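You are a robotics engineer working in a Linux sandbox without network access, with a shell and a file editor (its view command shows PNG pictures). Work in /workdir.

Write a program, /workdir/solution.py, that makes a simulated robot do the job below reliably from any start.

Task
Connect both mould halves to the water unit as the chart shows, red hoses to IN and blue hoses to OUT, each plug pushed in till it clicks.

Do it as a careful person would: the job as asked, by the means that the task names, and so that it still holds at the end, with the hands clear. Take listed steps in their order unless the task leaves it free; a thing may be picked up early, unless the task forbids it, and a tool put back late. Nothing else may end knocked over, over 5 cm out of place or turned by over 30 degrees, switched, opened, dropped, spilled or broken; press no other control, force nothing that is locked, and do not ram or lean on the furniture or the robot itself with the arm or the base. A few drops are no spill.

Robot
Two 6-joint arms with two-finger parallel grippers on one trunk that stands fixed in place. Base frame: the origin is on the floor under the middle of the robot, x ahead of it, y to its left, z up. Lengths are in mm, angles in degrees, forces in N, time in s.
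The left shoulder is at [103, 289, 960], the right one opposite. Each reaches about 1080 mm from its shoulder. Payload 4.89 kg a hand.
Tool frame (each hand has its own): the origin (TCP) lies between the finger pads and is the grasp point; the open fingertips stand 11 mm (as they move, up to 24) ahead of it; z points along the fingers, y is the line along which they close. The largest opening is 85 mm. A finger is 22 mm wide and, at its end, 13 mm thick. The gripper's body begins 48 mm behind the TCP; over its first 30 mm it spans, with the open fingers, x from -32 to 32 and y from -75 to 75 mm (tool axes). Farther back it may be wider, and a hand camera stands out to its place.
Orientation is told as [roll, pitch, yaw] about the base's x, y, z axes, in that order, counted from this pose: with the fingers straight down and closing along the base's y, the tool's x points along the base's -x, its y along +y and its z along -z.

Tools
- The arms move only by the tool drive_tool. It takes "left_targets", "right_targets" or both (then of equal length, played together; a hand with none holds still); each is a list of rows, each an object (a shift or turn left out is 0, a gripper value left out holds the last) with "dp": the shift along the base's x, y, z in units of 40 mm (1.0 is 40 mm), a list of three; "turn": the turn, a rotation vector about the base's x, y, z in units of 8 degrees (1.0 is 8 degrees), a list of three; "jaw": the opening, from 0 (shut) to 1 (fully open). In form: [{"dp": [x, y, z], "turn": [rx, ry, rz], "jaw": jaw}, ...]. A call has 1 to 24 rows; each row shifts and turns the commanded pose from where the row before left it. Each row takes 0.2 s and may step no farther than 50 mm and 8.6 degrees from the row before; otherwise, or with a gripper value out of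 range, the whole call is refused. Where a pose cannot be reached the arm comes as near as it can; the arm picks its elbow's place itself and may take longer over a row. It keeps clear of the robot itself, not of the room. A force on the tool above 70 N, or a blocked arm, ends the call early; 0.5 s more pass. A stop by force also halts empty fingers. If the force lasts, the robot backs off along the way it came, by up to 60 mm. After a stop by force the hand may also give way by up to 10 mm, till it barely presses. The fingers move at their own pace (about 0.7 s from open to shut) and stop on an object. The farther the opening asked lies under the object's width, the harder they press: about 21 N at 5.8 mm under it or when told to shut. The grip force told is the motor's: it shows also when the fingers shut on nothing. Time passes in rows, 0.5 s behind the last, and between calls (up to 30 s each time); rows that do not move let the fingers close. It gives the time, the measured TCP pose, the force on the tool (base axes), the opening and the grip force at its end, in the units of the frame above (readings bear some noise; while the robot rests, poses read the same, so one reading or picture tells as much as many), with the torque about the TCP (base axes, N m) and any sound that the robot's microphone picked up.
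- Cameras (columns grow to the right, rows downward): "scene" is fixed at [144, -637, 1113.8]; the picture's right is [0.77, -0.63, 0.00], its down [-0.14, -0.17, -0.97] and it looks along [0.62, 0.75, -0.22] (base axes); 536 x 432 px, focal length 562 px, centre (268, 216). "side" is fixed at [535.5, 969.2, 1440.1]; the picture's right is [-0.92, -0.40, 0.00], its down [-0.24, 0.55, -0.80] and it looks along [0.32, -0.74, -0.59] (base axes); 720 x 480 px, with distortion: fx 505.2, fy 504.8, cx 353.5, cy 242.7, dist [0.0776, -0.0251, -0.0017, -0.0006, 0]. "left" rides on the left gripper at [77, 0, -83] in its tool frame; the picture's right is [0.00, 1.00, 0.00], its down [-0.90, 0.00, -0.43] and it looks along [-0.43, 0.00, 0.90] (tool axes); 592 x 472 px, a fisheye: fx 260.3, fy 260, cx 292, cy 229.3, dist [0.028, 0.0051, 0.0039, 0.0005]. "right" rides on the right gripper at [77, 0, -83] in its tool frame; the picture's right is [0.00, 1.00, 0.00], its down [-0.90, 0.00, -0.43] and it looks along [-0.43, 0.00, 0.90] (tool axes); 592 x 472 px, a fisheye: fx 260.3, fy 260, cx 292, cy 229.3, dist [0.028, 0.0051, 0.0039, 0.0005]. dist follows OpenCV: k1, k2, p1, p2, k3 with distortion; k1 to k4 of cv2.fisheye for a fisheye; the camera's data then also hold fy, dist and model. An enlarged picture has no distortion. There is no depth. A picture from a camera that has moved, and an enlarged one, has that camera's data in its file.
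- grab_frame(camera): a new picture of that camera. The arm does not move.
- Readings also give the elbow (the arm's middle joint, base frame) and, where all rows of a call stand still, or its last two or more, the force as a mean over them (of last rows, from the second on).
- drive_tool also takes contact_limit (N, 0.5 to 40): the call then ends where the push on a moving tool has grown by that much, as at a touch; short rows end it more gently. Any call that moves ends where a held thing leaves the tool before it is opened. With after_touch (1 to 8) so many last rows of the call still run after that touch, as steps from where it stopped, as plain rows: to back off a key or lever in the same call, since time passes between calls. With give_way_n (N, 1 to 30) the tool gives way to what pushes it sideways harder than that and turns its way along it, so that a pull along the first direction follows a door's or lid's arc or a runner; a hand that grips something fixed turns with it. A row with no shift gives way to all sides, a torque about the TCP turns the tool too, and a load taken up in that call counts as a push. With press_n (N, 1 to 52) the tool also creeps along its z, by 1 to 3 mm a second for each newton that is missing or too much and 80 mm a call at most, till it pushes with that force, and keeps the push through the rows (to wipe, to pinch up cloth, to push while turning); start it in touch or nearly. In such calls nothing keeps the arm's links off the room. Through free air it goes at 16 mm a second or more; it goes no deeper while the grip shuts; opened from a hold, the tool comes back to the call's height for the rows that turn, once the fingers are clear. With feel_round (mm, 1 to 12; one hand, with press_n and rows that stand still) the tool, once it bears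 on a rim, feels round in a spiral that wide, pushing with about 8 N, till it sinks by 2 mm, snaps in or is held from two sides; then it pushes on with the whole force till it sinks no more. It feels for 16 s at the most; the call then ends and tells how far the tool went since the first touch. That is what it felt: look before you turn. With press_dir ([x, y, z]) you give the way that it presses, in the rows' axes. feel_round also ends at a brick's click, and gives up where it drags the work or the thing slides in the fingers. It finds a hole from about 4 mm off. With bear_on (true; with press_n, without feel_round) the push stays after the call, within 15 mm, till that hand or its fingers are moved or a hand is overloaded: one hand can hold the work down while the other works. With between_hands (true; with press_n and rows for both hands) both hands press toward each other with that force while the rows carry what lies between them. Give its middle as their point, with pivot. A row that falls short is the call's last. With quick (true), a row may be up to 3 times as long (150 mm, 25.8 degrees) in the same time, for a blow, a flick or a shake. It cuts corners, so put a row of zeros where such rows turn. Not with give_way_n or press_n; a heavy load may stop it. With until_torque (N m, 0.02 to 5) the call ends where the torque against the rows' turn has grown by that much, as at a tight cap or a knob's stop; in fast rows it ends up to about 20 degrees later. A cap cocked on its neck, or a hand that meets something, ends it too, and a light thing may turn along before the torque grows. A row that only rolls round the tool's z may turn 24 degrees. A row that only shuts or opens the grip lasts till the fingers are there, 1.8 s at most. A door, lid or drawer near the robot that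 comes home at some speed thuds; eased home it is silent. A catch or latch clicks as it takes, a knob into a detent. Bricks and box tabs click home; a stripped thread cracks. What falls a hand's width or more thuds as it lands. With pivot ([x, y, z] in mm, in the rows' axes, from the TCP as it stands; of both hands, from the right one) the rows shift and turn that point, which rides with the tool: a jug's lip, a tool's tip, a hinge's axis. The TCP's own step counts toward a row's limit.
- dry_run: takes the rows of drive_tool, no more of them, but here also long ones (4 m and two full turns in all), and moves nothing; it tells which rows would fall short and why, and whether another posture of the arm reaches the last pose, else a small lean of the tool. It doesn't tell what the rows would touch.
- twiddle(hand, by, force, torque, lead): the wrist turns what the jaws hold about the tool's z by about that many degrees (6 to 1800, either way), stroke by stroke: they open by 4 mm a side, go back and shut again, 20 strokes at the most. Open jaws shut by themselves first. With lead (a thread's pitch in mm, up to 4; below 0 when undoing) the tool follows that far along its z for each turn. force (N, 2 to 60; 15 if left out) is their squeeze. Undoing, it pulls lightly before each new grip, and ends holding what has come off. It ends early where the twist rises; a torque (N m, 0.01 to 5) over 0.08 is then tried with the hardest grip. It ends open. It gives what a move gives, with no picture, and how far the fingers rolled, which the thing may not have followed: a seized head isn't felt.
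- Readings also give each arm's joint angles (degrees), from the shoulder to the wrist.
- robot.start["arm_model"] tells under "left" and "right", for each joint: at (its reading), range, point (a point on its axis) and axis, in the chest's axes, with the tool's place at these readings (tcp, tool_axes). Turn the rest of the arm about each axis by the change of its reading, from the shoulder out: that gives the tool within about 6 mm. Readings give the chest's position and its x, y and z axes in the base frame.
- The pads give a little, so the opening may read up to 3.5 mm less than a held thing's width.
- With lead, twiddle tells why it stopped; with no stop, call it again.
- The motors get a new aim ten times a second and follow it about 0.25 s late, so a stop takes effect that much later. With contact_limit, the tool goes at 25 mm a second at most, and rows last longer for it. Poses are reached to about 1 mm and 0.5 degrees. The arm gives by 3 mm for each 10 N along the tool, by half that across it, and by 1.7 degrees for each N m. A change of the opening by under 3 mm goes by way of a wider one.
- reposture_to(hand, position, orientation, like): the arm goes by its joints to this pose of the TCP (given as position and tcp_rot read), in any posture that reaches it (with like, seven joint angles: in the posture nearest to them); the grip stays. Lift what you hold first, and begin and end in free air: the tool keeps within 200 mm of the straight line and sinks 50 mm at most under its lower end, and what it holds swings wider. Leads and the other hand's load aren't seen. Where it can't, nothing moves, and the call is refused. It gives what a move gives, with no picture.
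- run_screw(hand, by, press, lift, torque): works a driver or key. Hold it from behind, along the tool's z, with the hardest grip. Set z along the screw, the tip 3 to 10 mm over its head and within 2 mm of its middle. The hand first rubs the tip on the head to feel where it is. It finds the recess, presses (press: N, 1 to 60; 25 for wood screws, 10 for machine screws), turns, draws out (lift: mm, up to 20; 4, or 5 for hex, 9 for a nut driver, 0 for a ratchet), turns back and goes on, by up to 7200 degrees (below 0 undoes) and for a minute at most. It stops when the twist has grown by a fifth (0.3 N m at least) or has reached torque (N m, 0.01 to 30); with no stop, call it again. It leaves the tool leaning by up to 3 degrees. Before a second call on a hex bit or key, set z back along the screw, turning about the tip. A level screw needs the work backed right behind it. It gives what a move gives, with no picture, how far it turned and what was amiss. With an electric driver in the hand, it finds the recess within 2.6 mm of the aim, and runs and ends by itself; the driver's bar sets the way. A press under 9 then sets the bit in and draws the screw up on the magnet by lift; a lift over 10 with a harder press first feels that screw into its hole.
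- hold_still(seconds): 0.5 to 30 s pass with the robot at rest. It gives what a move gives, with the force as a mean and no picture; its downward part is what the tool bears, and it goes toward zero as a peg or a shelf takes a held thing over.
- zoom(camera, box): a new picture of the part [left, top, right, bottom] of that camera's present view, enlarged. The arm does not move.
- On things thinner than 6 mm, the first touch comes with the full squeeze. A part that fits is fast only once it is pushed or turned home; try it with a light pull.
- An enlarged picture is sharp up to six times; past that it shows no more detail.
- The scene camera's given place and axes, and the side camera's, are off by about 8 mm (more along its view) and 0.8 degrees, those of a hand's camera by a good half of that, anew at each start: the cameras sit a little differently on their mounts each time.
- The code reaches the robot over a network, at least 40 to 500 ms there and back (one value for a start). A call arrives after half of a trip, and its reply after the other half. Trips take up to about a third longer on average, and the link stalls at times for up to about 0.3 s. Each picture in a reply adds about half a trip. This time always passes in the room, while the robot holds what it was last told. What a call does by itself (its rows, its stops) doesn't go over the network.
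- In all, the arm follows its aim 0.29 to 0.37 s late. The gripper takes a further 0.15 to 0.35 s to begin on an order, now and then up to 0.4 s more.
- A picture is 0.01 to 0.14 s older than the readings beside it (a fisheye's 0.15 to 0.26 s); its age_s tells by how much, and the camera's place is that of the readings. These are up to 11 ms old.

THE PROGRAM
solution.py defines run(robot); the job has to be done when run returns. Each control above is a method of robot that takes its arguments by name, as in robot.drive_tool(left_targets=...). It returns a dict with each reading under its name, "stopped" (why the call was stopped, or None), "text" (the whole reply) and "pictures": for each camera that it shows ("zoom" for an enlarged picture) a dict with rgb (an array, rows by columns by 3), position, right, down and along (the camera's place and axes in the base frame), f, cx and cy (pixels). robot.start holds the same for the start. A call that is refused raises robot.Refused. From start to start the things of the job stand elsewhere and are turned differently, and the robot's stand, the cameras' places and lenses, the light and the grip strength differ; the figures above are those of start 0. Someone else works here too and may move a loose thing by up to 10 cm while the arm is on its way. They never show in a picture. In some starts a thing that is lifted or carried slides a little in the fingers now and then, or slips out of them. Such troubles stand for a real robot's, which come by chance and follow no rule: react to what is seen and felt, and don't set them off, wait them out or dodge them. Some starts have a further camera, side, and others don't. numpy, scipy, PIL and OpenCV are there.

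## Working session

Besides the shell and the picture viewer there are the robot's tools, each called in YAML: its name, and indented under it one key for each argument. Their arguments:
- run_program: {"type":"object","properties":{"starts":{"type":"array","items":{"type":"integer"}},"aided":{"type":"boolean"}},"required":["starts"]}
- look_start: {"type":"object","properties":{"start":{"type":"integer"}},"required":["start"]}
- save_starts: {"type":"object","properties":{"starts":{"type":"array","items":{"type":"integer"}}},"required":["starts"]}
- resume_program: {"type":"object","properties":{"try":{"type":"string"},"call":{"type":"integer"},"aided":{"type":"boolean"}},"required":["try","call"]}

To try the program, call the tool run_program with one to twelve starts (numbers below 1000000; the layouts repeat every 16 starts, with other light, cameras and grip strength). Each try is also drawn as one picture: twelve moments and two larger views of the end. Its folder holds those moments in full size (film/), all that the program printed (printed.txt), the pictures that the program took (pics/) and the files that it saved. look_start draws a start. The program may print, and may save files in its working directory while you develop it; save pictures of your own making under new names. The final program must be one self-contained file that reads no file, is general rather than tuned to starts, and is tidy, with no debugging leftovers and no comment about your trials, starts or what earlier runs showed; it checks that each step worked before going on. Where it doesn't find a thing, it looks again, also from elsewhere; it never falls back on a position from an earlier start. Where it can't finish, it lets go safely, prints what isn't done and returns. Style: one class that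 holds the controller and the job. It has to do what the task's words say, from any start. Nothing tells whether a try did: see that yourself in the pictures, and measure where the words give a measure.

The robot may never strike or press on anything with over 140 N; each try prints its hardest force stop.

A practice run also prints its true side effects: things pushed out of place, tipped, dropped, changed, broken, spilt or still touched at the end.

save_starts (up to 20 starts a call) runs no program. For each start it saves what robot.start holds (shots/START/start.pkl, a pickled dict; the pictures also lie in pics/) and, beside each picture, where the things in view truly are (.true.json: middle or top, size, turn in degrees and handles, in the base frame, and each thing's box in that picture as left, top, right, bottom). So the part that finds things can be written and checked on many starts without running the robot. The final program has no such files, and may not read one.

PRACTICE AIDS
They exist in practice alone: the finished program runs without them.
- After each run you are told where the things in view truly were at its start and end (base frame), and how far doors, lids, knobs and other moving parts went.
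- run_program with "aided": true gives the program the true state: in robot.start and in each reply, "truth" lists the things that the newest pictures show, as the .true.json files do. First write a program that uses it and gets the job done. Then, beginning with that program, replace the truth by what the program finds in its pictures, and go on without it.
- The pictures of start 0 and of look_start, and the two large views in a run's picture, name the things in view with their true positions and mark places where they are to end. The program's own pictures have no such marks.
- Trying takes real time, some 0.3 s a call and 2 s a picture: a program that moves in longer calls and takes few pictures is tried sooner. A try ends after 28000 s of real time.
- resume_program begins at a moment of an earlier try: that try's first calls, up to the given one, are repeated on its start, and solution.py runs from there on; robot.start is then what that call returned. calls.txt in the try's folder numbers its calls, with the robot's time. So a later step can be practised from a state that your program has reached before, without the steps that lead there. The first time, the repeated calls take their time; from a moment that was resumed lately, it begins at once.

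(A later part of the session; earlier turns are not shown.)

```bash
cd /workdir; sed -n 330,660p dev/main.py
```

```text
        shares = self.shows(view, colour, place(guess, cores)).mean(1)
        aside, turn = np.average(shifts, 0, (shares >= 0.97 * shares.max()) * 1.0)
        return guess @ frame((0, aside, 0), turn), shares.max()

    # Finding the sockets

    def find_rings(self, view):
        """Sockets in a picture: yellow discs with a red or blue rim, placed by their size."""
        count, labels, stats, _ = cv2.connectedComponentsWithStats((view.masks['brass'] > 0.3).astype(np.uint8))
        circle = heading(np.arange(0., 360, 15))[:, :2]
        rings = []
        for label in range(1, count):
            if stats[label, 4] < 30 or stats[label, 2:4].max() > 120:
                continue
            moments = cv2.moments(cv2.convexHull(cv2.findNonZero((labels == label).astype(np.uint8))))
            if moments['m00'] < 30:
                continue
            middle = np.array([moments['m10'], moments['m01']]) / moments['m00']
            spread = np.array([[moments['mu20'], moments['mu11']], [moments['mu11'], moments['mu02']]])
            values, vectors = np.linalg.eigh(spread / moments['m00'])
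            rim = circle @ (vectors * (2 * np.sqrt(values) + 0.5)).T
            for colour in ('red', 'blue'):
                tints = [self.sample(view.rgb, middle + k * rim) @ TINT[colour] for k in (0.7, 1.8, 1.1, 1.2, 1.3)]
                if np.mean(np.max(tints[2:], 0) - np.max(tints[:2], 0) > 0.04) < 0.75:
                    continue
                ray = self.rays(view, middle)
                width = np.ptp(self.rays(view, middle + rim) @ unit(np.cross(ray, UP)))
                guess = frame(view.eye + ray * 21 * ray[0] / np.hypot(*ray[:2]) / width)
                pose, share = self.fit_rings(view, guess, [(colour, 0)], (60, 60, 60, 30), (2, 1.5, 1))
                if share > 0.6:
                    rings.append(Record(colour=colour, centre=pose[:3, 3], view=view))
        return rings

    def fit_box(self, name, found, views, height):
        """The frame of a box's face, at the height of its sockets, from the rough places of their rings."""
        sockets, rings = zip(*[(socket, ring) for socket, ring in found if socket.box == name])
        centres = np.array([ring.centre for ring in rings])
        view = min(views, key=lambda view: np.linalg.norm(view.eye - centres.mean(0)))
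        rays = unit(centres - np.array([ring.view.eye for ring in rings]))
        centres = centres + rays * (height - centres[:, 2:]) / rays[:, 2:]
        yaw, doubt = (bearing(centres[0] - centres[-1]) - 90, 10) if len(rings) > 1 else (yaw_of(self.boxes[name]), 1)
        guess = frame(centres.mean(0), yaw) @ frame((0, -np.mean([socket.y for socket in sockets]), 0))
        ray = local(guess, guess[:3, 3] + unit(rays.mean(0)))
        return self.fit_rings(view, guess, [(socket.colour, socket.y) for socket in sockets],
                              (20, 20, 20, doubt), (4, 3, 2, 1), [k * ray for k in (0, 8, -8)])

    def survey(self):
        """Looks along the bench until all free sockets are found, and places the boxes by them."""
        self.survey_due = not self.boxes
        free = [socket for socket in self.sockets if not socket.filled]
        taken = [self.mouth(socket)[1, 3] for socket in self.sockets if socket.filled]
        rings, views = [], []
        for x, y in ((710, 140), (720, 280), (720, 0), (680, 200), (740, 80), (660, 420), (660, -140)):
            self.travel({hand: frame((x, y + 160 * side, 905), pitch=-35) @ FINGERS_DOWN
                         for hand, side in HANDS.items()}, jaw=85)
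            for hand in HANDS:
                if self.camera[hand] is CAMERA and not self.calibrate(hand):
                    continue
                views.append(self.close_view(hand, place(self.pose(hand), [(-45, -190, 190), (-45, 190, 190)])))
                for ring in self.find_rings(views[-1]):
                    if all(abs(ring.centre[1] - other) > 25 for other in taken + [known.centre[1] for known in rings]):
                        rings.append(ring)
            rings.sort(key=lambda ring: -ring.centre[1])
            calibrated = all(camera is not CAMERA for camera in self.camera.values())
            if calibrated and [ring.colour for ring in rings] == [socket.colour for socket in free]:
                height = self.table + SOCKET_HEIGHT if self.boxes else np.median([ring.centre[2] for ring in rings])
                fits = {name: self.fit_box(name, zip(free, rings), views, height)
                        for name in {socket.box for socket in free}}
                if min(share for _, share in fits.values()) > 0.6:
                    self.boxes.update({name: pose for name, (pose, _) in fits.items()})
                    self.table = np.mean([pose[2, 3] for pose in self.boxes.values()]) - SOCKET_HEIGHT
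                    self.survey_due = False
                    return
            if len(rings) >= len(free):
                rings, views = [], []
        raise Setback('the sockets were not found')

    def mouth(self, socket):
        return self.boxes[socket.box] @ frame((0, socket.y, 0))

    def clearance(self, points):
        """How far each of the points is from the boxes."""
        room = np.inf
        for name, face in self.boxes.items():
            half = np.array(BOXES[name].size) / 2
            out = abs(local(face, points) - (half[0], 0, half[2] - SOCKET_HEIGHT)) - half
            room = np.minimum(room, np.linalg.norm(np.maximum(out, 0), axis=-1) + np.minimum(out.max(-1), 0))
        return room

    # Finding the hoses

    def plug_scores(self, view, colour, centres, yaws):
        """How well plugs at these places match: a coloured sleeve between a brass nose and a steel ferrule."""
        ahead = heading(yaws)[:, None]
        toward = (view.eye - centres)[:, None]
        toward = unit(toward - ahead * np.sum(toward * ahead, -1, keepdims=True))
        aside = np.cross(toward, ahead)

        def share(colour, points):
            x, y, z = np.array(points, float).T[..., None]
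            return self.shows(view, colour, centres[:, None] + x * ahead + y * aside + z * toward).mean(1)

        sleeve = share(colour, grid((-17, -13, -8, -3, 1), (-6, 0, 6), (7,)))
        nose = share('brass', [(8, -5, 7), (8, 0, 8), (8, 5, 7), (18, 0, 3), (22, 0, 3), (26, 0, 3)])
        hose = share(colour, [(-33, 0, 3), (-38, 0, 3)])
        ferrule = share(colour, [(-23, 0, 6), (-25, 0, 6)])
        flanks = share(colour, grid((-14, 0), (-13, 13), (0,))) + share('brass', grid((22, 27), (-9, 9), (0,)))
        return sleeve ** 2 * np.sqrt(nose) * (0.8 + 0.2 * hose) * (1 - 0.3 * ferrule) * (1 - 0.3 * flanks)

    def find_plugs(self, view):
        """The plugs that lie free in front of the boxes or beside them."""
        plugs = []
        filled = [self.project(view, place(self.mouth(socket), (-SEATED, 0, 0)))
                  for socket in self.sockets if socket.filled]
        for colour in ('red', 'blue'):
            collars = (view.masks['brass'] > 0.3) & (cv2.dilate(view.masks[colour], np.ones((7, 7))) > 0.7)
            _, _, stats, middles = cv2.connectedComponentsWithStats(collars.astype(np.uint8))
            for collar in self.on_level(view, middles[1:][stats[1:, 4] >= 3], PLUG_RADIUS):
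                if np.linalg.norm(collar - view.eye) > 650 or self.clearance(collar) < 0:
                    continue
                best = np.append(collar, 0)
                for step, turns in ((3, np.arange(-180, 180, 12)), (1, np.arange(-12, 13, 2))):
                    tries = best + grid(step * np.arange(-4, 5), step * np.arange(-4, 5), (0,), turns)
                    centres = tries[:, :3] - 9 * heading(tries[:, 3])
                    scores = self.plug_scores(view, colour, centres, tries[:, 3])
                    best, centre = tries[scores.argmax()], centres[scores.argmax()]
                pixel = self.project(view, centre)
                if scores.max() > 0.4 and all(np.linalg.norm(pixel - other) > 7 for other in filled):
                    plugs.append(Record(colour=colour, pose=frame(centre, best[3]), view=view, score=scores.max(),
                                        side=None))
        return plugs

    def trace(self, plug, ends):
        """Follows a plug's hose. Gives the cost and path of the best way to each end, and the path as far as it shows."""
        view, turns = plug.view, np.arange(-24., 25, 6)
        goals = [self.on_level(view, self.project(view, place(end.pose, [(-TIP - 4, 0, 0), (0, 0, 0)])), 5) for end in ends]
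        paths = self.on_level(view, self.project(view, place(plug.pose, [[(-TIP - 2, 0, 0)]])), 5)
        yaws, costs = np.array([yaw_of(plug.pose) + 180]), np.zeros(1)
        ways, open_ways = [(np.inf, None)] * len(ends), []
        for length in range(STEP, 500, STEP):
            parents = np.repeat(np.arange(len(yaws)), len(turns))
            bends = np.tile(turns, len(yaws))
            yaws = yaws[parents] + bends
            points = paths[parents, -1] + STEP * heading(yaws)
            costs = costs[parents] + ramp(self.shows(view, plug.colour, points), 0.7, 0.1) + 0.4 * (bends / 24) ** 2
            order = np.argsort(costs)
            cells = np.round(np.column_stack([points[:, :2] / 3, yaws / 9]))[order]
            keep = order[np.sort(np.unique(cells, axis=0, return_index=True)[1])[:500]]
            paths = np.concatenate([paths[parents[keep]], points[keep, None]], 1)
            yaws, costs = yaws[keep], costs[keep]
            open_ways.append((25 * costs[0] - min(length, 380), paths[0]))
            for i, (rear, centre) in enumerate(goals):
                near = np.linalg.norm(paths[:, -1] - rear, axis=1) < 12
                near &= heading(yaws) @ unit(centre - rear) > 0.75
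                if length > 260 and near.any() and costs[near][0] < ways[i][0]:
                    ways[i] = (costs[near][0], paths[near][0])
        return ways, min(open_ways, key=lambda way: way[0])[1]

    def pair_up(self, ends):
        """Joins plugs of one colour into hoses; where only one plug shows, the other is put at the hose's end."""
        traces = [self.trace(end, ends) for end in ends]
        ways = sorted((cost, i, j, path) for i, (ways, _) in enumerate(traces)
                      for j, (cost, path) in enumerate(ways) if i != j and cost < 12)
        single, joined = set(range(len(ends))), []
        for _, i, j, path in ways:
            if {i, j} <= single:
                single -= {i, j}
                joined.append((ends[i], path, ends[j]))
        for i in single:
            path = traces[i][1]
            if len(path) * STEP > 120:
                pose = frame(path[-1], bearing(path[-1] - path[-4])) @ frame((TIP, 0, 0))
                joined.append((ends[i], path, Record(pose=pose, view=ends[i].view, score=0, side=None)))
        return [Record(plugs=[first, last], colour=first.colour, view=first.view,
                       line=np.vstack([place(first.pose, PLUG_LINE[::-1]), path, place(last.pose, PLUG_LINE)]))
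                for first, path, last in joined]

    def find_hoses(self, views):
        """The hoses with a free plug. Each starts with the plug that is next, and names the socket for it."""
        seen = [plug for view in views for plug in self.find_plugs(view)]
        seen.sort(key=lambda plug: np.linalg.norm(plug.pose[:3, 3] - plug.view.eye) / 500 - plug.score)
        hoses = []
        for colour in ('red', 'blue'):
            filled = [socket for socket in self.sockets if socket.colour == colour and socket.filled]
            sides = [socket.side for socket in filled]
            ends = []
            for plug in seen:
                apart = [np.linalg.norm(plug.pose[:3, 3] - other.pose[:3, 3]) for other in ends]
                if plug.colour == colour and min(apart, default=np.inf) > 17 and len(ends) + len(filled) < 4:
                    ends.append(plug)
            ends += [Record(colour=colour, pose=self.mouth(socket) @ frame((-SEATED, 0, 0)), score=0, side=socket.side,
                            view=views['AB'.index(socket.side)]) for socket in filled if sides.count(socket.side) == 1]
            found = sorted(self.pair_up(ends), key=lambda hose: -hose.line[:, 1].mean())
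            loose = [hose for hose in found if not any(plug.side for plug in hose.plugs)]
            for side, outward in (('A', 1), ('B', -1)):
                if side in sides:
                    options = [hose for hose in found if {plug.side for plug in hose.plugs} == {side, None}]
                else:
                    options = loose[::outward]
                    if len(loose) == 1 and not sides:
                        middle = loose[0].line[:, 1].mean() - self.boxes['water unit'][1, 3]
                        options = loose if outward * middle > 0 else []
                hoses += [self.assign(hose, side, outward) for hose in options[:1]]
        return hoses

    def assign(self, hose, side, outward):
        """Gives a hose its next socket, the water unit's first, and turns it to start with the plug for that."""
        first, last = hose.plugs
        if first.side or not last.side and outward * (first.pose[1, 3] - last.pose[1, 3]) > 0:
            hose.plugs, hose.line = hose.plugs[::-1], hose.line[::-1]
        free = [socket for socket in self.sockets if (socket.colour, socket.side, socket.filled) == (hose.colour, side, False)]
        hose.socket = max(free, key=lambda socket: socket.box == 'water unit')
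        hose.loose = len(free) == 2
        hose.plugs = hose.plugs[:len(free)]
        return hose

    def find_table_edge(self, views):
        """The x of the bench's front edge, where the colour changes all along it."""
        xs = self.boxes['water unit'][0, 3] - np.arange(130., 400, 2)
        change = 0
        for view in views:
            points = grid(xs, view.eye[1] + np.arange(-200, 201, 10), (self.table,))
            colours = np.log(self.sample(view.rgb, self.project(view, points)) + 0.05)
            colours[~self.in_sight(view, points)] = np.nan
            steps = np.nan_to_num(np.diff(colours.reshape(len(xs), -1, 3), axis=0))
            change += np.linalg.norm(np.median(steps, 1), axis=1)
        return xs[np.argmax(change > 0.5 * change.max())]

    def look_over(self):
        """Looks down on the bench, from other places too while a plug is missing."""
        centre = self.boxes['water unit'][:2, 3]
        looks = []
        for x, y, z, tilt in ((-95, 220, 260, 2), (-50, 300, 300, 0), (-150, 170, 300, 5)):
            self.travel({hand: frame((*(centre + (x, y * side)), self.table + z), pitch=-tilt) @ FINGERS_DOWN
                         for hand, side in HANDS.items()}, jaw=85)
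            views = [self.wide_view(hand) for hand in HANDS]
            self.table_edge = self.table_edge or self.find_table_edge(views)
            for socket in self.sockets:
                if socket.filled and not self.holds_plug(views, socket):
                    socket.filled = socket.latched = False
            hoses = self.find_hoses(views)
            seen = sum(plug.score > 0 for hose in hoses for plug in hose.plugs)
            looks.append((seen + len(hoses), hoses))
            if seen == sum(not socket.filled for socket in self.sockets):
                break
        return max(looks, key=lambda look: look[0])[1]

    def holds_plug(self, views, socket):
        sleeve = place(self.mouth(socket), grid((-28, -23, -18, -13), (-4, 0, 4), (5,)))
        return any(self.shows(view, socket.colour, sleeve).mean() > 0.4 for view in views)

    # Planning

    @staticmethod
    def stretch(hand, tool):
        return np.linalg.norm(place(tool, WRIST)[:2] - SHOULDER * (1, HANDS[hand]))

    def nearer_hand(self, *tools):
        return min(HANDS, key=lambda hand: max(self.stretch(hand, tool) for tool in tools))

    def hand_room(self, tool, opening):
        return self.clearance(place(tool, hand_shape(opening))).min()

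    def clutter(self, view, colour, line, radius):
        """The places (x, y) of all hoses and plugs but the one of that colour that lies along the line."""
        own = cKDTree(self.on_level(view, self.project(view, line), 6))
        places = [np.zeros((1, 3))]
        for name, mask in view.masks.items():
            points = self.on_level(view, np.argwhere(mask > 0.6)[:, ::-1], 6)
            if name in (colour, 'brass'):
                slant = -unit(points - view.eye)[:, 2].clip(max=-0.4)
                points = points[own.query(points)[0] > radius / slant + 3]
            places.append(points)
        return np.vstack(places)[:, :2]

    @staticmethod
    def finger_room(clutter, spot, opening):
        """How far the clutter is from where the fingers come down and shut."""
        places = abs((clutter - spot[:2, 3]) @ spot[:2, :2]) - (12, opening / 2 + 12)
        return np.linalg.norm(np.maximum(places, 0), axis=1).min()

    def plan_grasp(self, pose, colour, way, view, margin):
        """The grasp with most room. The fingers may come down askew, as they turn the plug when they shut."""
        clutter = self.clutter(view, colour, place(pose, grid(np.arange(-36, 35, 2), (0,), (0,))), way.radius)
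        grasps = []
        for turn, pitch, roll in way.leans:
            spot = pose @ frame((way.middle, 0, 0), turn)
            leaning = spot @ frame(roll=roll) @ frame(pitch=pitch) @ FINGERS_DOWN
            for spare in (10, 5):
                opening = 2 * way.radius + spare + 0.3 * abs(turn)
                lowest = local(spot, place(leaning, hand_shape(opening)))[:, 2].min()
                tool = leaning @ frame((0, 0, (lowest + way.radius - 0.6) / -local(spot, place(leaning, UP))[2]))
                room, free = self.hand_room(tool, opening), self.finger_room(clutter, spot, opening)
                merit = min(room, 10) + 3 * min(free, 4) + 0.4 * spare - 0.08 * abs(turn) - 0.2 * abs(roll)
                merit -= 0.2 * max(abs(yaw_of(spot)) - 80, 0)
                usable = (room > 2 * margin and free > 0.5 + margin and abs(yaw_of(spot)) < 125 - 5 * margin
                          and spot[0, 3] > self.table_edge + 10 * margin
                          and min(self.stretch(hand, tool) for hand in HANDS) < REACH)
                grasps.append(Record(pose=pose, colour=colour, way=way, spot=spot, tool=tool, opening=opening,
                                     merit=merit, usable=usable))
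        return max(grasps, key=lambda grasp: (grasp.usable, grasp.merit))

    def holds(self, hose):
        """The places where a hose can be gripped, each as its index on the line and a grasp."""
        grasps = [(index, self.plan_grasp(plug.pose, hose.colour, BY_THE_PLUG, plug.view, 1))
                  for index, plug in zip((4, len(hose.line) - 5), hose.plugs) if plug.score]
        for index in range(10, len(hose.line) - (10 if hose.loose else 22), 3):
            along = hose.line[index + 2] - hose.line[index - 2]
            pose, share = self.fit_hose(hose.view, frame(hose.line[index], bearing(along * np.sign(along[0]))), hose.colour)
            if share > 0.7:
                grasps.append((index, self.plan_grasp(pose, hose.colour, BY_THE_HOSE, hose.view, 1)))
        return [(index, grasp) for index, grasp in grasps if grasp.usable]

    @staticmethod
    def dragged(line, index, moves):
        """The hose's line after each move (x, y, turn) of one point: near parts go along, far parts trail behind."""
        holds = line[index] + moves[:, None] * (1, 1, 0)
        lengths = np.linalg.norm((line - line[index])[:, :2], axis=1)[:, None]
        carried = heading(bearing(line - line[index]) + moves[:, 2:])
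        trailing = heading(bearing(line - holds))
        stiff = ramp(STEP * abs(np.arange(len(line)) - index), 450, 100)[:, None]
        return holds + lengths * (stiff * carried + (1 - stiff) * trailing)

    @staticmethod
    def moves(hose, index):
        """Moves (x, y, turn) for a point of a hose, the first of them none. A plugged-in hose can only swing."""
        if hose.loose:
            return np.vstack([(0, 0, 0), grid(np.arange(-100, 101, 20), np.arange(-100, 101, 20), (-20, 0, 20))])
        arm = hose.line[index] - hose.line[(index + len(hose.line) - 8) // 2]
        return np.array([(*(place(frame(yaw=turn), arm) - arm)[:2], turn) for turn in (0, *range(-55, 56, 10))])
```

```bash
cd /workdir; sed -n 660,980p dev/main.py
```

```text
    def hindrance(self, hose, lines, clutter, other, end):
        """How hemmed in the plug at that end of the other hose is, for each of these lines of the hose."""
        nodes = np.arange(7) if end == 0 else -1 - np.arange(7)
        if other is not hose:
            gaps = np.linalg.norm((lines[:, :, None] - other.line[nodes])[..., :2], axis=-1).min((1, 2))
            return (60 - gaps).clip(min=0) ** 2 / 40
        plugs = lines[:, nodes]
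        lacks = [50 - clutter.query(plugs[..., :2])[0].min(1), 70 - self.clearance(plugs).min(1),
                 2 * (self.table_edge + 55 - plugs[..., 0].min(1)), abs(bearing(plugs[:, 0] - plugs[:, -1])) - 70]
        if not hose.loose:
            # Bent back nearer to the boxes than this, it would spring forward again.
            lacks.append(2 * (plugs[:, 3, 0] - hose.line[-1, 0] + 135))
        return np.sum(np.clip(lacks, 0, None) ** 2, 0) / 40

    def shifts(self, hose, hoses):
        """The best ways to lay this hose elsewhere for the sake of the first hose's plug, each with its gain."""
        line = np.vstack([hose.line, (hose.line[1:] + hose.line[:-1]) / 2])
        clutter = cKDTree(self.clutter(hose.view, hose.colour, line, PLUG_RADIUS))
        for index, grasp in self.holds(hose):
            moves = self.moves(hose, index)
            lines = self.dragged(hose.line, index, moves)
            wanted, *others = [self.hindrance(hose, lines, clutter, other, end)
                               for other in hoses for end in range(len(other.plugs))]
            part = lines if hose.loose else lines[:, :index + 1]
            harm = 0.2 * sum(others) + 2 * (10 - self.clearance(part).min(1)).clip(min=0)
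            harm += 2 * (self.table_edge + 25 - part[..., 0].min(1)).clip(min=0)
            harm += 0.5 * (30 - clutter.query(lines[:, index, :2])[0]).clip(min=0)
            gains = wanted[0] - wanted - (harm - harm[0]).clip(min=-5) - 0.05 * np.linalg.norm(moves, axis=1)
            used = sum(np.linalg.norm(grasp.spot[:3, 3] - spot) < 15 for spot in self.used_holds)
            far = np.linalg.norm(grasp.spot[:3, 3] - hoses[0].line[3])
            for i in np.argsort(-gains)[:12]:
                if gains[i] > 0 and wanted[0] - wanted[i] > 2:
                    yield gains[i] + 0.5 * grasp.merit - 10 * used - 0.03 * far, grasp, moves[i]

    def plan_shift(self, hoses):
        """Which hose to grip and where to lay it so that the first hose's plug comes free: hand, grasp and motion."""
        near = [hose for hose in hoses if cKDTree(hose.line).query(hoses[0].line[:7])[0].min() < 60]
        options = [option for hose in near for option in self.shifts(hose, hoses)]
        for _, grasp, (x, y, turn) in sorted(options, key=lambda option: -option[0]):
            centre = grasp.spot[:3, 3]
            motion = frame(centre + (x, y, 0), turn) @ frame(-centre)
            path = [self.blend(grasp.tool, motion @ grasp.tool, share) for share in np.linspace(0, 1, 8)]
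            hand = self.nearer_hand(*path)
            if all(self.hand_room(tool, grasp.opening) > 1 and self.stretch(hand, tool) < REACH for tool in path):
                return hand, grasp, motion
        return None

    def plan_roll(self, mouth, grip):
        """The least roll about the plug's axis that keeps the hand off the boxes when the plug is home."""
        body = hand_shape(RELEASE)
        body = body[body[:, 2] < -14]
        rooms = {roll: self.clearance(place(mouth @ frame((-SEATED, 0, 0), roll=roll) @ grip, body)).min()
                 for roll in range(-45, 46, 5)}
        roll = max(rooms, key=lambda roll: min(rooms[roll], 7) - 0.05 * abs(roll))
        if rooms[roll] < 1:
            raise Setback('there is no room for the hand at the socket')
        return roll

    def plan_carry(self, start, goal, grip):
        """A way between two low poses that passes over the hoses and round the boxes."""
        rise = self.table + CARRY_HEIGHT - (goal @ np.linalg.inv(grip))[2, 3]
        above = frame(rise * UP) @ goal
        lifted = frame(max(above[2, 3] - start[2, 3], 10) * UP) @ start
        load = np.vstack([hand_shape(2 * PLUG_RADIUS)[::3], local(grip, grid((0, 14, TIP), (-6, 6), (0,)))])
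        needed = min(12, *(self.clearance(place(tool, load)).min() - 1 for tool in (lifted, above)))
        for first, second in sorted(grid(*[(0, 25, 50, 80, 120)] * 2), key=sum):
            path = [lifted, frame((-first, 0, 0)) @ lifted, frame((-second, 0, 0)) @ above, above]
            if all(self.clearance(place(self.blend(a, b, share), load)).min() > needed
                   for a, b in zip(path, path[1:]) for share in np.linspace(0, 1, 25)):
                return path + [goal]
        raise Setback('there is no free way for the plug')

    @staticmethod
    def blend(start, goal, share):
        pose = start + share * (goal - start)
        turn = Rotation.from_matrix(goal[:3, :3] @ start[:3, :3].T).as_rotvec()
        pose[:3, :3] = Rotation.from_rotvec(share * turn).as_matrix() @ start[:3, :3]
        return pose

    # Moving

    def pose(self, hand):
        roll, pitch, yaw = self.now[hand + '_tcp_rot']
        return frame(self.now[hand + '_position'], yaw, pitch, roll) @ FINGERS_DOWN

    def force(self, hand):
        return np.array(self.now[hand + '_wrist_force'])

    def drive(self, rows, **options):
        """Plays rows for one or both hands and listens for a click; tells whether they ran to their end."""
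        count = max(map(len, rows.values()))
        for first in range(0, count, 24):
            targets = {hand + '_targets': (steps + [{'dp': [0, 0, 0]}] * count)[first:min(first + 24, count)]
                       for hand, steps in rows.items()}
            self.now = self.robot.drive_tool(**targets, **options)
            self.clicked |= any(line.startswith('heard') and ('snap' in line or 'click' in line)
                                for line in self.now['text'].splitlines())
            if self.now['stopped']:
                return False
        return True

    @staticmethod
    def rows(path, step=45, rests=1, jaw=None):
        rows = []
        for start, goal in zip(path, path[1:]):
            shift = goal[:3, 3] - start[:3, 3]
            turn = Rotation.from_matrix(goal[:3, :3] @ start[:3, :3].T).as_rotvec(degrees=True)
            count = int(np.ceil(max(np.linalg.norm(shift) / step, np.linalg.norm(turn) / 8) - 1e-6))
            rows += [{'dp': (shift / count / 40).tolist(), 'turn': (turn / count / 8).tolist()} for _ in range(count)]
        rows += [{'dp': [0, 0, 0]}] * rests
        return rows if jaw is None else [{**row, 'jaw': jaw / 85} for row in rows]

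    def travel(self, goals, jaw=None):
        """Moves through the free air above the boxes."""
        if not self.drive({hand: self.rows([self.pose(hand), goal], rests=2, jaw=jaw) for hand, goal in goals.items()}):
            raise Setback('a hand was stopped on its way')

    def creep(self, hand, path, start=None, limit=15):
        """Moves slowly among the things, ready to stop at a touch."""
        start = self.pose(hand) if start is None else start
        if not self.drive({hand: self.rows([start, *path])}, contact_limit=limit):
            raise Setback('the hand met something or lost the plug')
        if np.linalg.norm(self.pose(hand)[:3, 3] - path[-1][:3, 3]) > 8:
            raise Setback('the hand fell short')

    def slide(self, hand, shift, step=45, rests=1, **options):
        return self.drive({hand: self.rows([np.eye(4), frame(shift)], step, rests)}, **options)

    def set_jaw(self, hand, opening):
        self.drive({hand: [{'jaw': opening / 85}, {'dp': [0, 0, 0]}]})
        return self.now[hand + '_grip_width']

    def touch_down(self, hand, depth):
        """Lowers the hand until it touches, so far at most, and eases off."""
        rows = self.rows([np.eye(4), frame(-depth * UP), frame((1 - depth) * UP)], max(1.5, depth / 20), rests=0)
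        self.drive({hand: rows}, contact_limit=4, after_touch=1)

    def let_go(self, hand):
        """Lays down what the hand still holds, lifts the fingers off it, then the hand to the free air."""
        if not self.boxes or self.pose(hand)[2, 3] > self.table + SAFE_HEIGHT - 10:
            return
        if self.now[hand + '_grasp_force'] > 4:
            drop = place(self.pose(hand), hand_shape(2 * PLUG_RADIUS))[:, 2].min() - self.table
            if self.now[hand + '_grip_width'] > 4 and drop > 8:
                if self.clearance(self.pose(hand)[:3, 3]) < 80:
                    self.slide(hand, (-45, 0, 0), contact_limit=15)
                self.touch_down(hand, drop)
            self.set_jaw(hand, min(self.now[hand + '_grip_width'] + 10, 85))
        tool = self.pose(hand)
        self.drive({hand: self.rows([tool, tool @ frame((8, 0, -30))], rests=0)}, contact_limit=25)
        self.slide(hand, (self.table + SAFE_HEIGHT - self.pose(hand)[2, 3]) * UP, step=25, rests=0)

    # The job

    def pick(self, hand, grasp):
        """Parks the other hand, takes a closer look from above the grasp, comes down on the table and grips."""
        other = next(name for name in HANDS if name != hand)
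        self.travel({hand: frame((self.table + SAFE_HEIGHT - grasp.tool[2, 3]) * UP) @ grasp.tool,
                     other: frame((520, 480 * HANDS[other], self.table + 330)) @ FINGERS_DOWN}, jaw=grasp.opening)
        self.creep(hand, [frame(45 * UP) @ grasp.tool])
        view = self.close_view(hand, place(grasp.pose, grid((-45, 40), (-40, 40), (0,))))
        if grasp.way is BY_THE_HOSE:
            pose, share = self.fit_hose(view, grasp.pose, grasp.colour)
        else:
            pose, share = self.fit_plug(view, grasp.pose, grasp.colour, (6, 6, 3, 8, 5),
                                        [(), (6,), (-6,), (0, 6), (0, -6), (-8, 0, 8), (-16, 0, 16)], nose=True)
        if share < 0.55:
            raise Setback('the hose is no longer where it was seen')
        if abs(pose[2, 0]) < 0.08:
            pose = frame(pose[:3, 3], yaw_of(pose))
        grasp = self.plan_grasp(pose, grasp.colour, grasp.way, view, margin=0)
        if not grasp.usable:
            raise Setback('there is no room for the fingers')
        if abs(grasp.opening - view.opening) > 1.5:
            self.set_jaw(hand, grasp.opening)
        self.creep(hand, [frame(35 * UP) @ grasp.tool, frame(6 * UP) @ grasp.tool], view.tool, limit=8)
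        self.touch_down(hand, 10)
        if self.pose(hand)[2, 3] > grasp.tool[2, 3] + 5:
            raise Setback('a finger came down on something')
        if not -3 < self.set_jaw(hand, grasp.way.shut) - 2 * grasp.way.radius < 2 or self.now[hand + '_grasp_force'] < 4:
            raise Setback('the fingers missed')

    def shift(self, hand, grasp, motion):
        """Lays a hose elsewhere."""
        self.used_holds.append(grasp.spot[:3, 3])
        self.pick(hand, grasp)
        lifted = frame(22 * UP) @ self.pose(hand)
        self.creep(hand, [lifted, motion @ lifted])
        self.touch_down(hand, 22)
        self.set_jaw(hand, 2 * grasp.way.radius + 10)

    def aim(self, hand, socket, grip):
        """Sees the held plug and the socket's ring in one picture and works out the pose that lines them up."""
        mouth = self.mouth(socket)
        for _ in range(4):
            held = place(self.pose(hand) @ np.linalg.inv(grip), grid((-TIP, TIP), (-10, 10), (-12, 12)))
            view = self.close_view(hand, np.vstack([held, place(mouth, grid((0,), (-16, 16), (-16, 16)))]))
            plug, share = self.fit_plug(view, view.tool @ np.linalg.inv(grip), socket.colour, (4, 1, 3, 1.5, 5),
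                                        [(), (6,), (-6,), (0, 0, 0, 0, 14), (0, 0, 0, 0, -14), (-12,), (12,)], nose=False)
            if share < 0.55:
                raise Setback('the plug does not sit well in the fingers')
            mouth, share = self.fit_rings(view, mouth, [(socket.colour, 0)], (3, 5, 5), (3, 2, 1),
                                          [(), (0, 4), (0, -4), (0, 0, 4), (0, 0, -4)], arc=110)
            if share < 0.55:
                self.survey_due = True
                raise Setback('the socket is not where it was seen')
            grip = np.linalg.inv(plug) @ view.tool
            roll = self.plan_roll(mouth, grip)
            goal = mouth @ frame((-TIP - STANDOFF, 0, 0), roll=roll) @ grip
            if np.linalg.norm(place(goal, local(view.tool, held)) - held, axis=1).max() < 4:
                return Record(mouth=mouth, grip=grip, roll=roll, start=view.tool, goal=goal)
            self.creep(hand, [goal], view.tool)
        raise Setback('the plug could not be lined up')

    def enter(self, hand, aim):
        """Eases the nose into the socket; gives how deep it went."""
        axis = aim.mouth[:3, 0]
        near, inside = (frame((STANDOFF + depth) * axis) @ aim.goal for depth in (-4, 9))
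        self.drive({hand: self.rows([aim.start, aim.goal, near], rests=0) + self.rows([near, inside], step=1)},
                   contact_limit=7)
        return (self.pose(hand)[:3, 3] - aim.goal[:3, 3]) @ axis - STANDOFF

    def is_fast(self, hand, axis, slack):
        """Tries the plug with a light pull."""
        start = self.pose(hand)[:3, 3]
        for _ in range(6):
            pull = (self.force(hand) - slack) @ axis
            if pull > 6:
                return True
            if (start - self.pose(hand)[:3, 3]) @ axis > 6:
                break
            self.slide(hand, (pull - 8.5) / STIFFNESS * axis, step=2, rests=3)
        return False

    def press_home(self, hand, mouth, roll):
        """Grips the ferrule of a plug that sits in its socket and pushes on the sleeve's shoulder."""
        tool = mouth @ frame((-SEATED - 30, 0, -2.5), roll=roll) @ GRIP
        self.set_jaw(hand, RELEASE)
        self.creep(hand, [tool])
        self.set_jaw(hand, 0)
        self.slide(hand, 17 * mouth[:3, 0], step=1.5, rests=3, contact_limit=35)

    def connect(self, hand, socket):
        """Carries the held plug to the socket and pushes it in till it clicks."""
        mouth, grip = self.mouth(socket), GRIP
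        goal = mouth @ frame((-TIP - STANDOFF, 0, 0), roll=self.plan_roll(mouth, grip)) @ grip
        self.creep(hand, self.plan_carry(self.pose(hand), goal, grip))
        self.clicked = False
        for _ in range(6):
            aim = self.aim(hand, socket, grip)
            mouth, grip, axis, slack = aim.mouth, aim.grip, aim.mouth[:3, 0], self.force(hand)
            depth = self.enter(hand, aim)
            if depth > 4.5:
                break
            self.slide(hand, -(depth + STANDOFF) * axis, step=8)
        else:
            raise Setback('the plug did not go in')
        socket.filled = True
        finger_gap = -local(mouth, place(self.pose(hand), FINGER))[:, 0].max()
        self.slide(hand, min(TIP - SEATED - depth + 7, finger_gap + 2) * axis, step=1.5, rests=3, contact_limit=28)
        for _ in range(3):
            if not self.clicked:
                self.press_home(hand, mouth, aim.roll)
            socket.latched = self.is_fast(hand, axis, slack)
            if socket.latched and self.clicked:
                break
            self.clicked = False
        self.set_jaw(hand, RELEASE)

    def attempt(self, hoses):
        """One go at the next plug: it is connected, or freed first if it is hemmed in.

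        A hose that is begun is finished first. Then comes the one nearest to the boxes, as its loop covers least.
        """
        hoses.sort(key=lambda hose: (hose.socket.tries // 6, hose.loose, -hose.line[:, 0].mean()))
        plug, socket = hoses[0].plugs[0], hoses[0].socket
        socket.tries += 1
        grasp = self.plan_grasp(plug.pose, socket.colour, TO_CONNECT, plug.view, margin=1)
        balked = socket.balked_at is not None and np.linalg.norm(plug.pose[:3, 3] - socket.balked_at) < 10
        plan = self.plan_shift(hoses) if balked or not (plug.score and grasp.usable) else None
        if plan:
            socket.balked_at = None
            self.shift(*plan)
        elif plug.score:
            hand = self.nearer_hand(grasp.tool, self.mouth(socket) @ frame((-SEATED, 0, 0)) @ GRIP)
            socket.balked_at = plug.pose[:3, 3]
            self.pick(hand, grasp)
            socket.balked_at = None
            self.connect(hand, socket)

    def run(self):
        for _ in range(40):
            try:
                if self.survey_due:
                    self.survey()
                hoses = self.look_over()
                if not hoses:
                    break
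                self.attempt(hoses)
            except (Setback, self.robot.Refused) as setback:
                print('Trying again, as', setback)
            for hand in HANDS:
                self.let_go(hand)
        missing = [socket.name for socket in self.sockets if not socket.latched]
        print('Not connected: ' + ', '.join(missing) if missing else 'All eight plugs are clicked in.')


def run(robot):
    HoseFitter(robot).run()
```

```bash
cd /workdir; cat dev/dbg.py; cat dev/show.py; cat dev/ld.py; cat dev/ed.py; cat dev/mk.sh; ls; ls runs 2>/dev/null | tail -20
```

```text
# ---- development harness ----
import pickle, os, traceback
LOG = open('log.txt', 'a')
def r1(x): return np.round(np.array(x, float), 1).tolist()
def six(T): return r1([*T[:3, 3], *Rotation.from_matrix(T[:3, :3]).as_euler('ZYX', degrees=True)])
class Dbg(HoseFitter):
    n = 0
    truth = None
    def log(s, *a): print('%6.1f' % s.now['t'], *a, file=LOG, flush=True)
    def __init__(s, robot):
        super().__init__(robot)
        for name in ('zoom', 'grab_frame'):
            pass
    def keep(s, hand, reply, key):
        s.n += 1; s.truth = reply.get('truth')
        pickle.dump({'pic': dict(reply['pictures'][key]), 'hand': hand, 'truth': s.truth, 'camera': s.camera[hand], 'boxes': s.boxes, 'table': s.table,
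                     'filled': [k.name for k in s.sockets if k.filled],
                     'read': {k: v for k, v in s.now.items() if k != 'pictures'}}, open('v%03d.pkl' % s.n, 'wb'))
        return reply
    def drive(s, rows, **o):
        ok = super().drive(rows, **o)
        h = list(rows)[0]
        heard = [l for l in s.now['text'].splitlines() if l.startswith('heard')]
        if len(rows) == 1 or heard or not ok:
            s.log('   drv', h[0], len(rows[h]), o.get('contact_limit', ''), s.now[h + '_position'], s.now[h + '_tcp_rot'], 'F', s.now[h + '_wrist_force'], 'w', s.now[h + '_grip_width'], s.now[h + '_grasp_force'], (s.now['stopped'] or '')[:90], *heard)
        return ok
    def vs_truth(s, pose, colour):
        T = [t for t in s.truth or [] if t['name'] == colour + ' hose plug']
        if not T: return ''
        t = min(T, key=lambda t: np.linalg.norm(t['centre'] - pose[:3, 3]))
        return 'err %s tilt %s' % (six(np.linalg.inv(frame(t['centre'], t['yaw'] + 90)) @ pose)[:5], t['tilt'])
    def fit_plug(s, view, guess, colour, sigma, starts, nose):
        p, q = super().fit_plug(view, guess, colour, sigma, starts, nose)
        s.log(' hover' if nose else ' held', 'v%03d' % s.n, 'q %.2f' % q, 'd', six(np.linalg.inv(guess) @ p)[:5], 'at', six(p)[:5], s.vs_truth(p, colour)); s.lastplug = p
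        return p, q
    def fit_rings(s, view, guess, rings, sigma, reaches, starts=((),), arc=175):
        p, q = super().fit_rings(view, guess, rings, sigma, reaches, starts, arc)
        if arc < 170: s.log(' ring', 'q %.2f' % q, 'd', six(np.linalg.inv(guess) @ p)[:3], 'at', six(p)[:4], 'tip', r1(local(p, place(s.lastplug, (TIP, 0, 0)))))
        return p, q
    def survey(s):
        super().survey(); s.log('survey', s.n, {k: six(v)[:4] for k, v in s.boxes.items()}, [r1(c - CAMERA) for c in s.camera.values()])
    def look_over(s):
        hoses = super().look_over()
        s.log('jobs v%03d' % s.n, ' | '.join('%s %s' % (h.socket.name, [[round(x) for x in (*p.pose[:2, 3], yaw_of(p.pose), 100 * p.score)] for p in h.plugs]) for h in hoses))
        return hoses
    def say(s, g): return 'way %s at %s yaw %.0f lean %s open %.0f room %.1f merit %.1f %s' % ('C' if g.way is TO_CONNECT else 'P' if g.way is BY_THE_PLUG else 'H', r1(g.spot[:2, 3]), yaw_of(g.spot), six(g.tool @ FINGERS_DOWN)[4:], g.opening, s.hand_room(g.tool, g.opening), g.merit, g.usable)
    def pick(s, hand, g):
        s.log('CHOSE', hand, g.colour, s.say(g)); return super().pick(hand, g)
    def plan_grasp(s, pose, colour, way, view, margin):
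        g = super().plan_grasp(pose, colour, way, view, margin)
        if margin == 0: s.log(' regrasp', 'v%03d' % s.n, s.say(g))
        return g
    def connect(s, hand, socket):
        s.log(' connect', socket.name); return super().connect(hand, socket)
    def shift(s, hand, g, m):
        s.log(' SHIFT', r1(place(m, g.spot[:3, 3]) - g.spot[:3, 3]), r1(yaw_of(m))); print('shift', end='; '); return super().shift(hand, g, m)
    def attempt(s, hoses):
        try: super().attempt(hoses)
        except Exception as e:
            s.log(' SETBACK', repr(e)); raise
    def plan_roll(s, *a):
        r = super().plan_roll(*a)
        if r: s.log(' roll', r)
        return r
    def enter(s, *a):
        d = super().enter(*a); s.log(' enter depth %.1f' % d)
        return d
    def press_home(s, *a):
        s.log(' press_home'); print('shoulder', end='; '); return super().press_home(*a)
    def is_fast(s, *a):
        d = super().is_fast(*a); s.log(' fast', d, 'clicked', s.clicked); return d
import sys
class Tap:
    def __init__(s, robot): s.robot = robot
    def __getattr__(s, k): return getattr(s.robot, k)
    def zoom(s, camera, box): return s.job.keep(camera, s.robot.zoom(camera=camera, box=box), 'zoom')
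    def grab_frame(s, camera): return s.job.keep(camera, s.robot.grab_frame(camera=camera), camera)
def run(robot):
    tap = Tap(robot); job = Dbg(tap); tap.job = job
    job.run()
    print('t=%.0f pics=%d tries=%d' % (job.now['t'], job.n, sum(k.tries for k in job.sockets)))
import sys
from ld import *
from cam import plane
from mont import mont
def top(f):
    o=[]
    d,n=f.rsplit(':',1); n=int(n)
    for k in (n-1,n):
        x=load('%s/v%03d.pkl'%(d,k)); p=dict(x['pic']); j,v,_=get('%s/v%03d.pkl'%(d,k)); p['position']=v.eye
        yc=x['boxes']['water unit'][1,3]
        o.append(plane(p,[960,yc+520,749],[0,-1,0],[-1,0,0],650,250,1.6))
    im=np.hstack([o[0][:,:325],o[1][:,325:]])[...,::-1].copy()
    cv2.putText(im,f.split('/')[-1],(4,16),0,0.55,(0,255,255),1)
    return im
if __name__=='__main__':
    ims=[]
    for a in sys.argv[1:]:
        if ':' in a: ims.append(top('../runs/'+a))
        else:
            import re
            ims+=[top('../runs/%s:%s'%(a,n)) for n in re.findall(r'jobs v(\d+)',open(f'../runs/{a}/log.txt').read())][:12]
    mont(ims,cols=3,size=650)
from main import *
from cam import load
class Fake:
    def __init__(s,st): s.start=st
def get(f):
    x=load(f); j=HoseFitter(Fake(x['read'])); j.camera[x['hand']]=x['camera']; j.boxes=x['boxes']; j.table=x['table']
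    for k in j.sockets: k.filled=k.name in x['filled']
    j.table_edge=600
    return j,j.make_view(x['hand'],x['pic']),x
def pair(d,n):
    j,a,x=get('../runs/%s/v%03d.pkl'%(d,n-1)); j,b,y=get('../runs/%s/v%03d.pkl'%(d,n))
    return j,[a,b],(x['truth'] or [])+(y['truth'] or [])
class Ed:
    def __init__(e,f='/workdir/dev/main.py'): e.f=f; e.s=open(f).read()
    def between(e,a,b,new):
        i=e.s.index(a); j=e.s.index(b,i); e.s=e.s[:i]+new+e.s[j:]
    def rep(e,a,b):
        assert e.s.count(a)==1,(a,e.s.count(a)); e.s=e.s.replace(a,b)
    def save(e): open(e.f,'w').write(e.s)
#!/bin/bash
cd /workdir; cat dev/main.py dev/dbg.py > solution.py; python3 -m pyflakes dev/main.py 2>/dev/null; python3 -c "import ast;ast.parse(open('solution.py').read())"; wc -l dev/main.py
dev
pics
runs
shots
solution.py
start0
013_start4
013_start5
013_start6
013_start7
013_start8
014_start0
015_start0
015_start6
016_start1
016_start11
016_start12
016_start13
016_start15
016_start3
016_start4
016_start5
016_start6
016_start7
016_start8
016_start9
```

```bash
cd /workdir; grep -v '   drv' runs/016_start1/log.txt | cut -c1-220 | head -70; ls runs/016_start1 | head -20
```

```text
   2.6 survey 4 {'mould B': [883.5, -90.2, 773.6, -7.4], 'water unit': [863.6, 140.5, 769.7, -0.6], 'mould A': [826.2, 383.0, 773.5, -5.1]} [[-2.0, 2.0, -2.9], [6.2, 3.3, -1.1]]
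   7.6 jobs v006 SUPPLY A [[680, 116, -50, 100], [675, 506, 52, 100]] | SUPPLY B [[744, 46, 60, 99], [804, -343, -42, 97]] | RETURN A [[805, 213, -52, 97], [811, 552, 50, 91]] | RETURN B [[796, 119, 52, 91], [799, -222, 
   7.6 CHOSE left blue way C at [801.1, 217.9] yaw -17 lean [-25.0, 0.0] open 38 room 5.1 merit 18.3 True
  21.8  hover v007 q 0.92 d [4.4, 0.5, -0.6, -0.4, 0.8] at [807.9, 210.0, 748.7, -52.4, 0.8] err [-1.7, 1.1, -0.3, 0.6, 0.8] tilt 90
  21.8  regrasp v007 way C at [804.2, 214.8] yaw -17 lean [-25.0, 0.0] open 38 room 1.1 merit 14.3 True
  29.1  connect RETURN A
  29.1  roll 5
  34.2  held v008 q 0.77 d [2.7, 0.4, -1.5, -0.3, -1.3] at [820.0, 223.3, 766.8, -0.8, -1.2] err [1.0, 1.3, 0.8, -0.8, -1.2] tilt 92
  34.2  ring q 0.95 d [0.4, 0.2, 2.0] at [864.9, 221.6, 771.7, -0.6] tip [-17.0, 1.1, -4.4]
  36.4  held v009 q 0.75 d [-0.1, -0.0, 0.0, 0.1, 0.2] at [812.3, 220.7, 771.2, -0.7, 0.4] err [-0.7, 0.7, -0.8, 0.3, 0.4] tilt 90
  36.4  ring q 0.88 d [-0.6, -0.8, -1.8] at [864.3, 220.8, 770.0, -0.6] tip [-24.0, -0.7, 1.1]
  40.0  enter depth -1.6
  41.6  held v010 q 0.83 d [0.6, -0.0, -0.3, -0.4, -0.6] at [816.6, 222.2, 771.2, -1.2, -0.7] err [0.6, 0.3, 0.2, -0.2, -0.7] tilt 91
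  41.6  ring q 0.92 d [-0.5, -0.4, 1.7] at [863.9, 221.1, 771.5, -0.6] tip [-19.4, 0.4, 0.1]
  46.9  enter depth 7.7
  53.0  fast True clicked True
  62.2 jobs v012 SUPPLY A [[681, 104, -52, 95], [675, 507, 50, 100]] | SUPPLY B [[742, 46, 58, 99], [803, -343, -44, 98]] | OUT A [[760, 487, 50, 96]] | RETURN B [[795, 118, 52, 87], [798, -221, -50, 97]]
  62.2 CHOSE left blue way C at [755.8, 482.7] yaw 50 lean [-25.0, 0.0] open 28 room 22.8 merit 26.0 True
  76.4  hover v013 q 1.00 d [-2.6, -1.3, 0.2, 0.7, 0.9] at [759.0, 484.5, 749.5, 50.7, 0.9] err [-1.7, 1.3, 1.5, -0.3, 0.9] tilt 90
  76.4  regrasp v013 way C at [755.2, 479.9] yaw 51 lean [-25.0, -0.0] open 28 room 22.5 merit 26.0 True
  83.3  connect OUT A
  93.3  held v014 q 0.86 d [1.5, 0.4, -1.1, -0.0, -1.7] at [772.2, 334.0, 773.4, -5.3, -1.5] err [-0.9, 0.9, 0.4, 0.7, -1.5] tilt 92
  93.3  ring q 1.00 d [0.7, 0.4, -1.0] at [822.0, 328.5, 772.5, -5.1] tip [-22.1, 0.9, 1.6]
  98.3  enter depth 8.5
 104.1  fast True clicked True
 113.2 jobs v016 SUPPLY A [[681, 105, -54, 96], [673, 506, 52, 100]] | SUPPLY B [[744, 46, 62, 99], [804, -344, -42, 98]] | RETURN B [[797, 119, 52, 90], [799, -221, -52, 98]]
 113.2 CHOSE left blue way C at [792.8, 114.1] yaw 52 lean [-25.0, 0.0] open 28 room 16.6 merit 26.0 True
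 125.8  hover v017 q 1.00 d [1.5, 1.8, 0.5, 0.7, 1.0] at [796.0, 121.1, 749.8, 52.7, 1.0] err [-1.9, 1.1, 0.8, -0.3, 1.0] tilt 90
 125.8  regrasp v017 way C at [792.4, 116.4] yaw 53 lean [-25.0, 0.0] open 28 room 16.5 merit 26.0 True
 133.7  connect RETURN B
 140.2  held v018 q 0.81 d [5.2, 0.6, -1.3, 1.2, -0.6] at [818.5, 57.5, 769.3, 0.5, -1.0] err [1.5, 0.5, 0.3, -0.5, -1.0] tilt 91
 140.2  ring q 0.90 d [1.1, -1.0, 2.4] at [863.8, 58.5, 772.1, -0.6] tip [-17.3, -0.9, -2.4]
 142.2  held v019 q 0.78 d [0.0, 0.1, 0.0, -0.2, -0.4] at [812.6, 60.0, 772.2, -0.7, -0.2] err [1.6, -0.0, 0.2, -0.7, -0.2] tilt 90
 142.2  ring q 0.95 d [-0.3, 0.5, -0.2] at [863.5, 58.9, 771.9, -0.6] tip [-22.9, 0.4, 0.4]
 147.0  enter depth 1.6
 148.5  held v020 q 0.84 d [0.5, -0.1, -0.1, -0.7, -1.0] at [813.7, 61.2, 771.0, -1.5, -1.1] err [1.6, 0.3, 0.0, -0.5, -1.1] tilt 90
 148.5  ring q 0.94 d [0.5, -0.8, 2.3] at [863.2, 58.7, 772.0, -0.6] tip [-21.6, 1.5, -0.5]
 154.0  enter depth 7.8
 160.2  fast True clicked True
 169.3 jobs v022 SUPPLY A [[681, 105, -54, 98], [674, 505, 54, 99]] | SUPPLY B [[743, 47, 60, 99], [804, -344, -44, 100]] | OUT B [[772, -203, -44, 99]]
 169.3 CHOSE right blue way C at [767.8, -198.4] yaw -44 lean [-25.0, -0.0] open 28 room 64.2 merit 26.0 True
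 180.7  hover v023 q 0.98 d [-0.6, 1.2, 2.1, -0.7, 0.7] at [772.5, -201.3, 751.4, -44.7, 0.7] err [-0.2, -0.5, 2.4, 0.3, 0.7] tilt 90
 180.7  regrasp v023 way C at [768.2, -197.0] yaw -45 lean [-25.0, 0.0] open 28 room 63.0 merit 26.0 True
 187.6  connect OUT B
 187.6  roll 20
 198.7  held v024 q 0.95 d [-1.9, -0.1, 0.1, -1.1, -0.1] at [838.5, -31.6, 773.2, -8.5, 0.4] err [-1.3, -1.8, 1.2, 0.5, 0.4] tilt 90
 198.7  ring q 0.86 d [0.9, 0.3, -0.6] at [891.5, -35.5, 772.9, -7.4] tip [-25.1, -3.5, 0.1]
 198.7  roll 20
 200.3  held v025 q 0.94 d [-0.0, 0.0, -0.0, 0.2, 0.1] at [842.8, -27.1, 772.7, -7.2, -0.1] err [-0.0, -1.1, 0.7, -0.2, -0.1] tilt 90
 200.3  ring q 0.96 d [-0.4, 0.8, -0.5] at [891.2, -34.7, 772.4, -7.4] tip [-20.9, 1.4, 0.4]
 200.3  roll 20
 203.6  enter depth -0.3
 205.2  held v026 q 0.92 d [-0.2, -0.0, 0.1, -0.2, 0.3] at [842.0, -28.2, 772.1, -7.2, 0.3] err [-1.9, -1.4, 1.1, -0.2, 0.3] tilt 91
 205.2  ring q 0.98 d [-1.1, 1.0, -0.8] at [889.6, -34.6, 772.8, -7.4] tip [-20.1, 0.3, -0.9]
 205.2  roll 20
 210.1  enter depth 7.0
 217.6  fast True clicked True
 225.7 jobs v028 SUPPLY A [[682, 107, -48, 97], [674, 505, 52, 100]] | SUPPLY B [[741, 56, 60, 81], [803, -342, -44, 98]]
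 225.7 CHOSE left red way C at [738.4, 50.3] yaw 87 lean [-25.0, 0.0] open 36 room 48.7 merit 22.4 True
 236.7  hover v029 q 0.88 d [-5.1, -4.3, -0.2, 1.3, 0.5] at [742.6, 49.0, 749.1, 61.3, 0.5] err [-1.5, 0.8, 0.1, 0.3, 0.5] tilt 90
 236.7  regrasp v029 way C at [739.7, 43.8] yaw 61 lean [-25.0, 0.0] open 28 room 69.4 merit 25.8 True
 245.8  connect SUPPLY B
 254.3  held v030 q 0.08 d [2.1, 0.1, 2.8, 0.0, 0.2] at [815.4, 113.6, 774.8, -0.6, 0.0] err [84.8, -51.3, 25.8, -66.6, 0.0] tilt 90
 254.3  SETBACK Setback('the plug does not sit well in the fingers')
 277.1 jobs v034 SUPPLY A [[680, 118, -54, 98], [675, 508, 54, 99]] | SUPPLY B [[731, 68, 70, 54], [804, -344, -44, 99]] | RETURN A [[853, 228, -8, 69]] | RETURN B [[839, 89, -4, 69]]
 277.1 CHOSE left blue way C at [832.9, 89.1] yaw -4 lean [-25.0, 0.0] open 28 room 17.2 merit 26.0 True
 289.9  hover v035 q 0.17 d [8.5, 1.2, 2.1, 6.0, 3.8] at [847.5, 89.3, 751.4, 2.0, 3.8] err [12.2, 15.4, -19.6, 7.0, 3.8] tilt 91
 289.9  SETBACK Setback('the hose is no longer where it was seen')
 304.0 jobs v039 SUPPLY A [[679, 117, -52, 99], [674, 509, 54, 100]] | SUPPLY B [[731, 67, 66, 52], [804, -345, -44, 100]] | RETURN A [[853, 228, -4, 70]] | RETURN B [[839, 89, -2, 69]]
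 304.0  SHIFT [-82.4, -37.4, 0.0] 55.0
calls.txt
film
film.png
log.txt
pics
printed.txt
solution.py
v001.pkl
v002.pkl
v003.pkl
v004.pkl
v005.pkl
v006.pkl
v007.pkl
v008.pkl
v009.pkl
v010.pkl
v011.pkl
v012.pkl
v013.pkl
```

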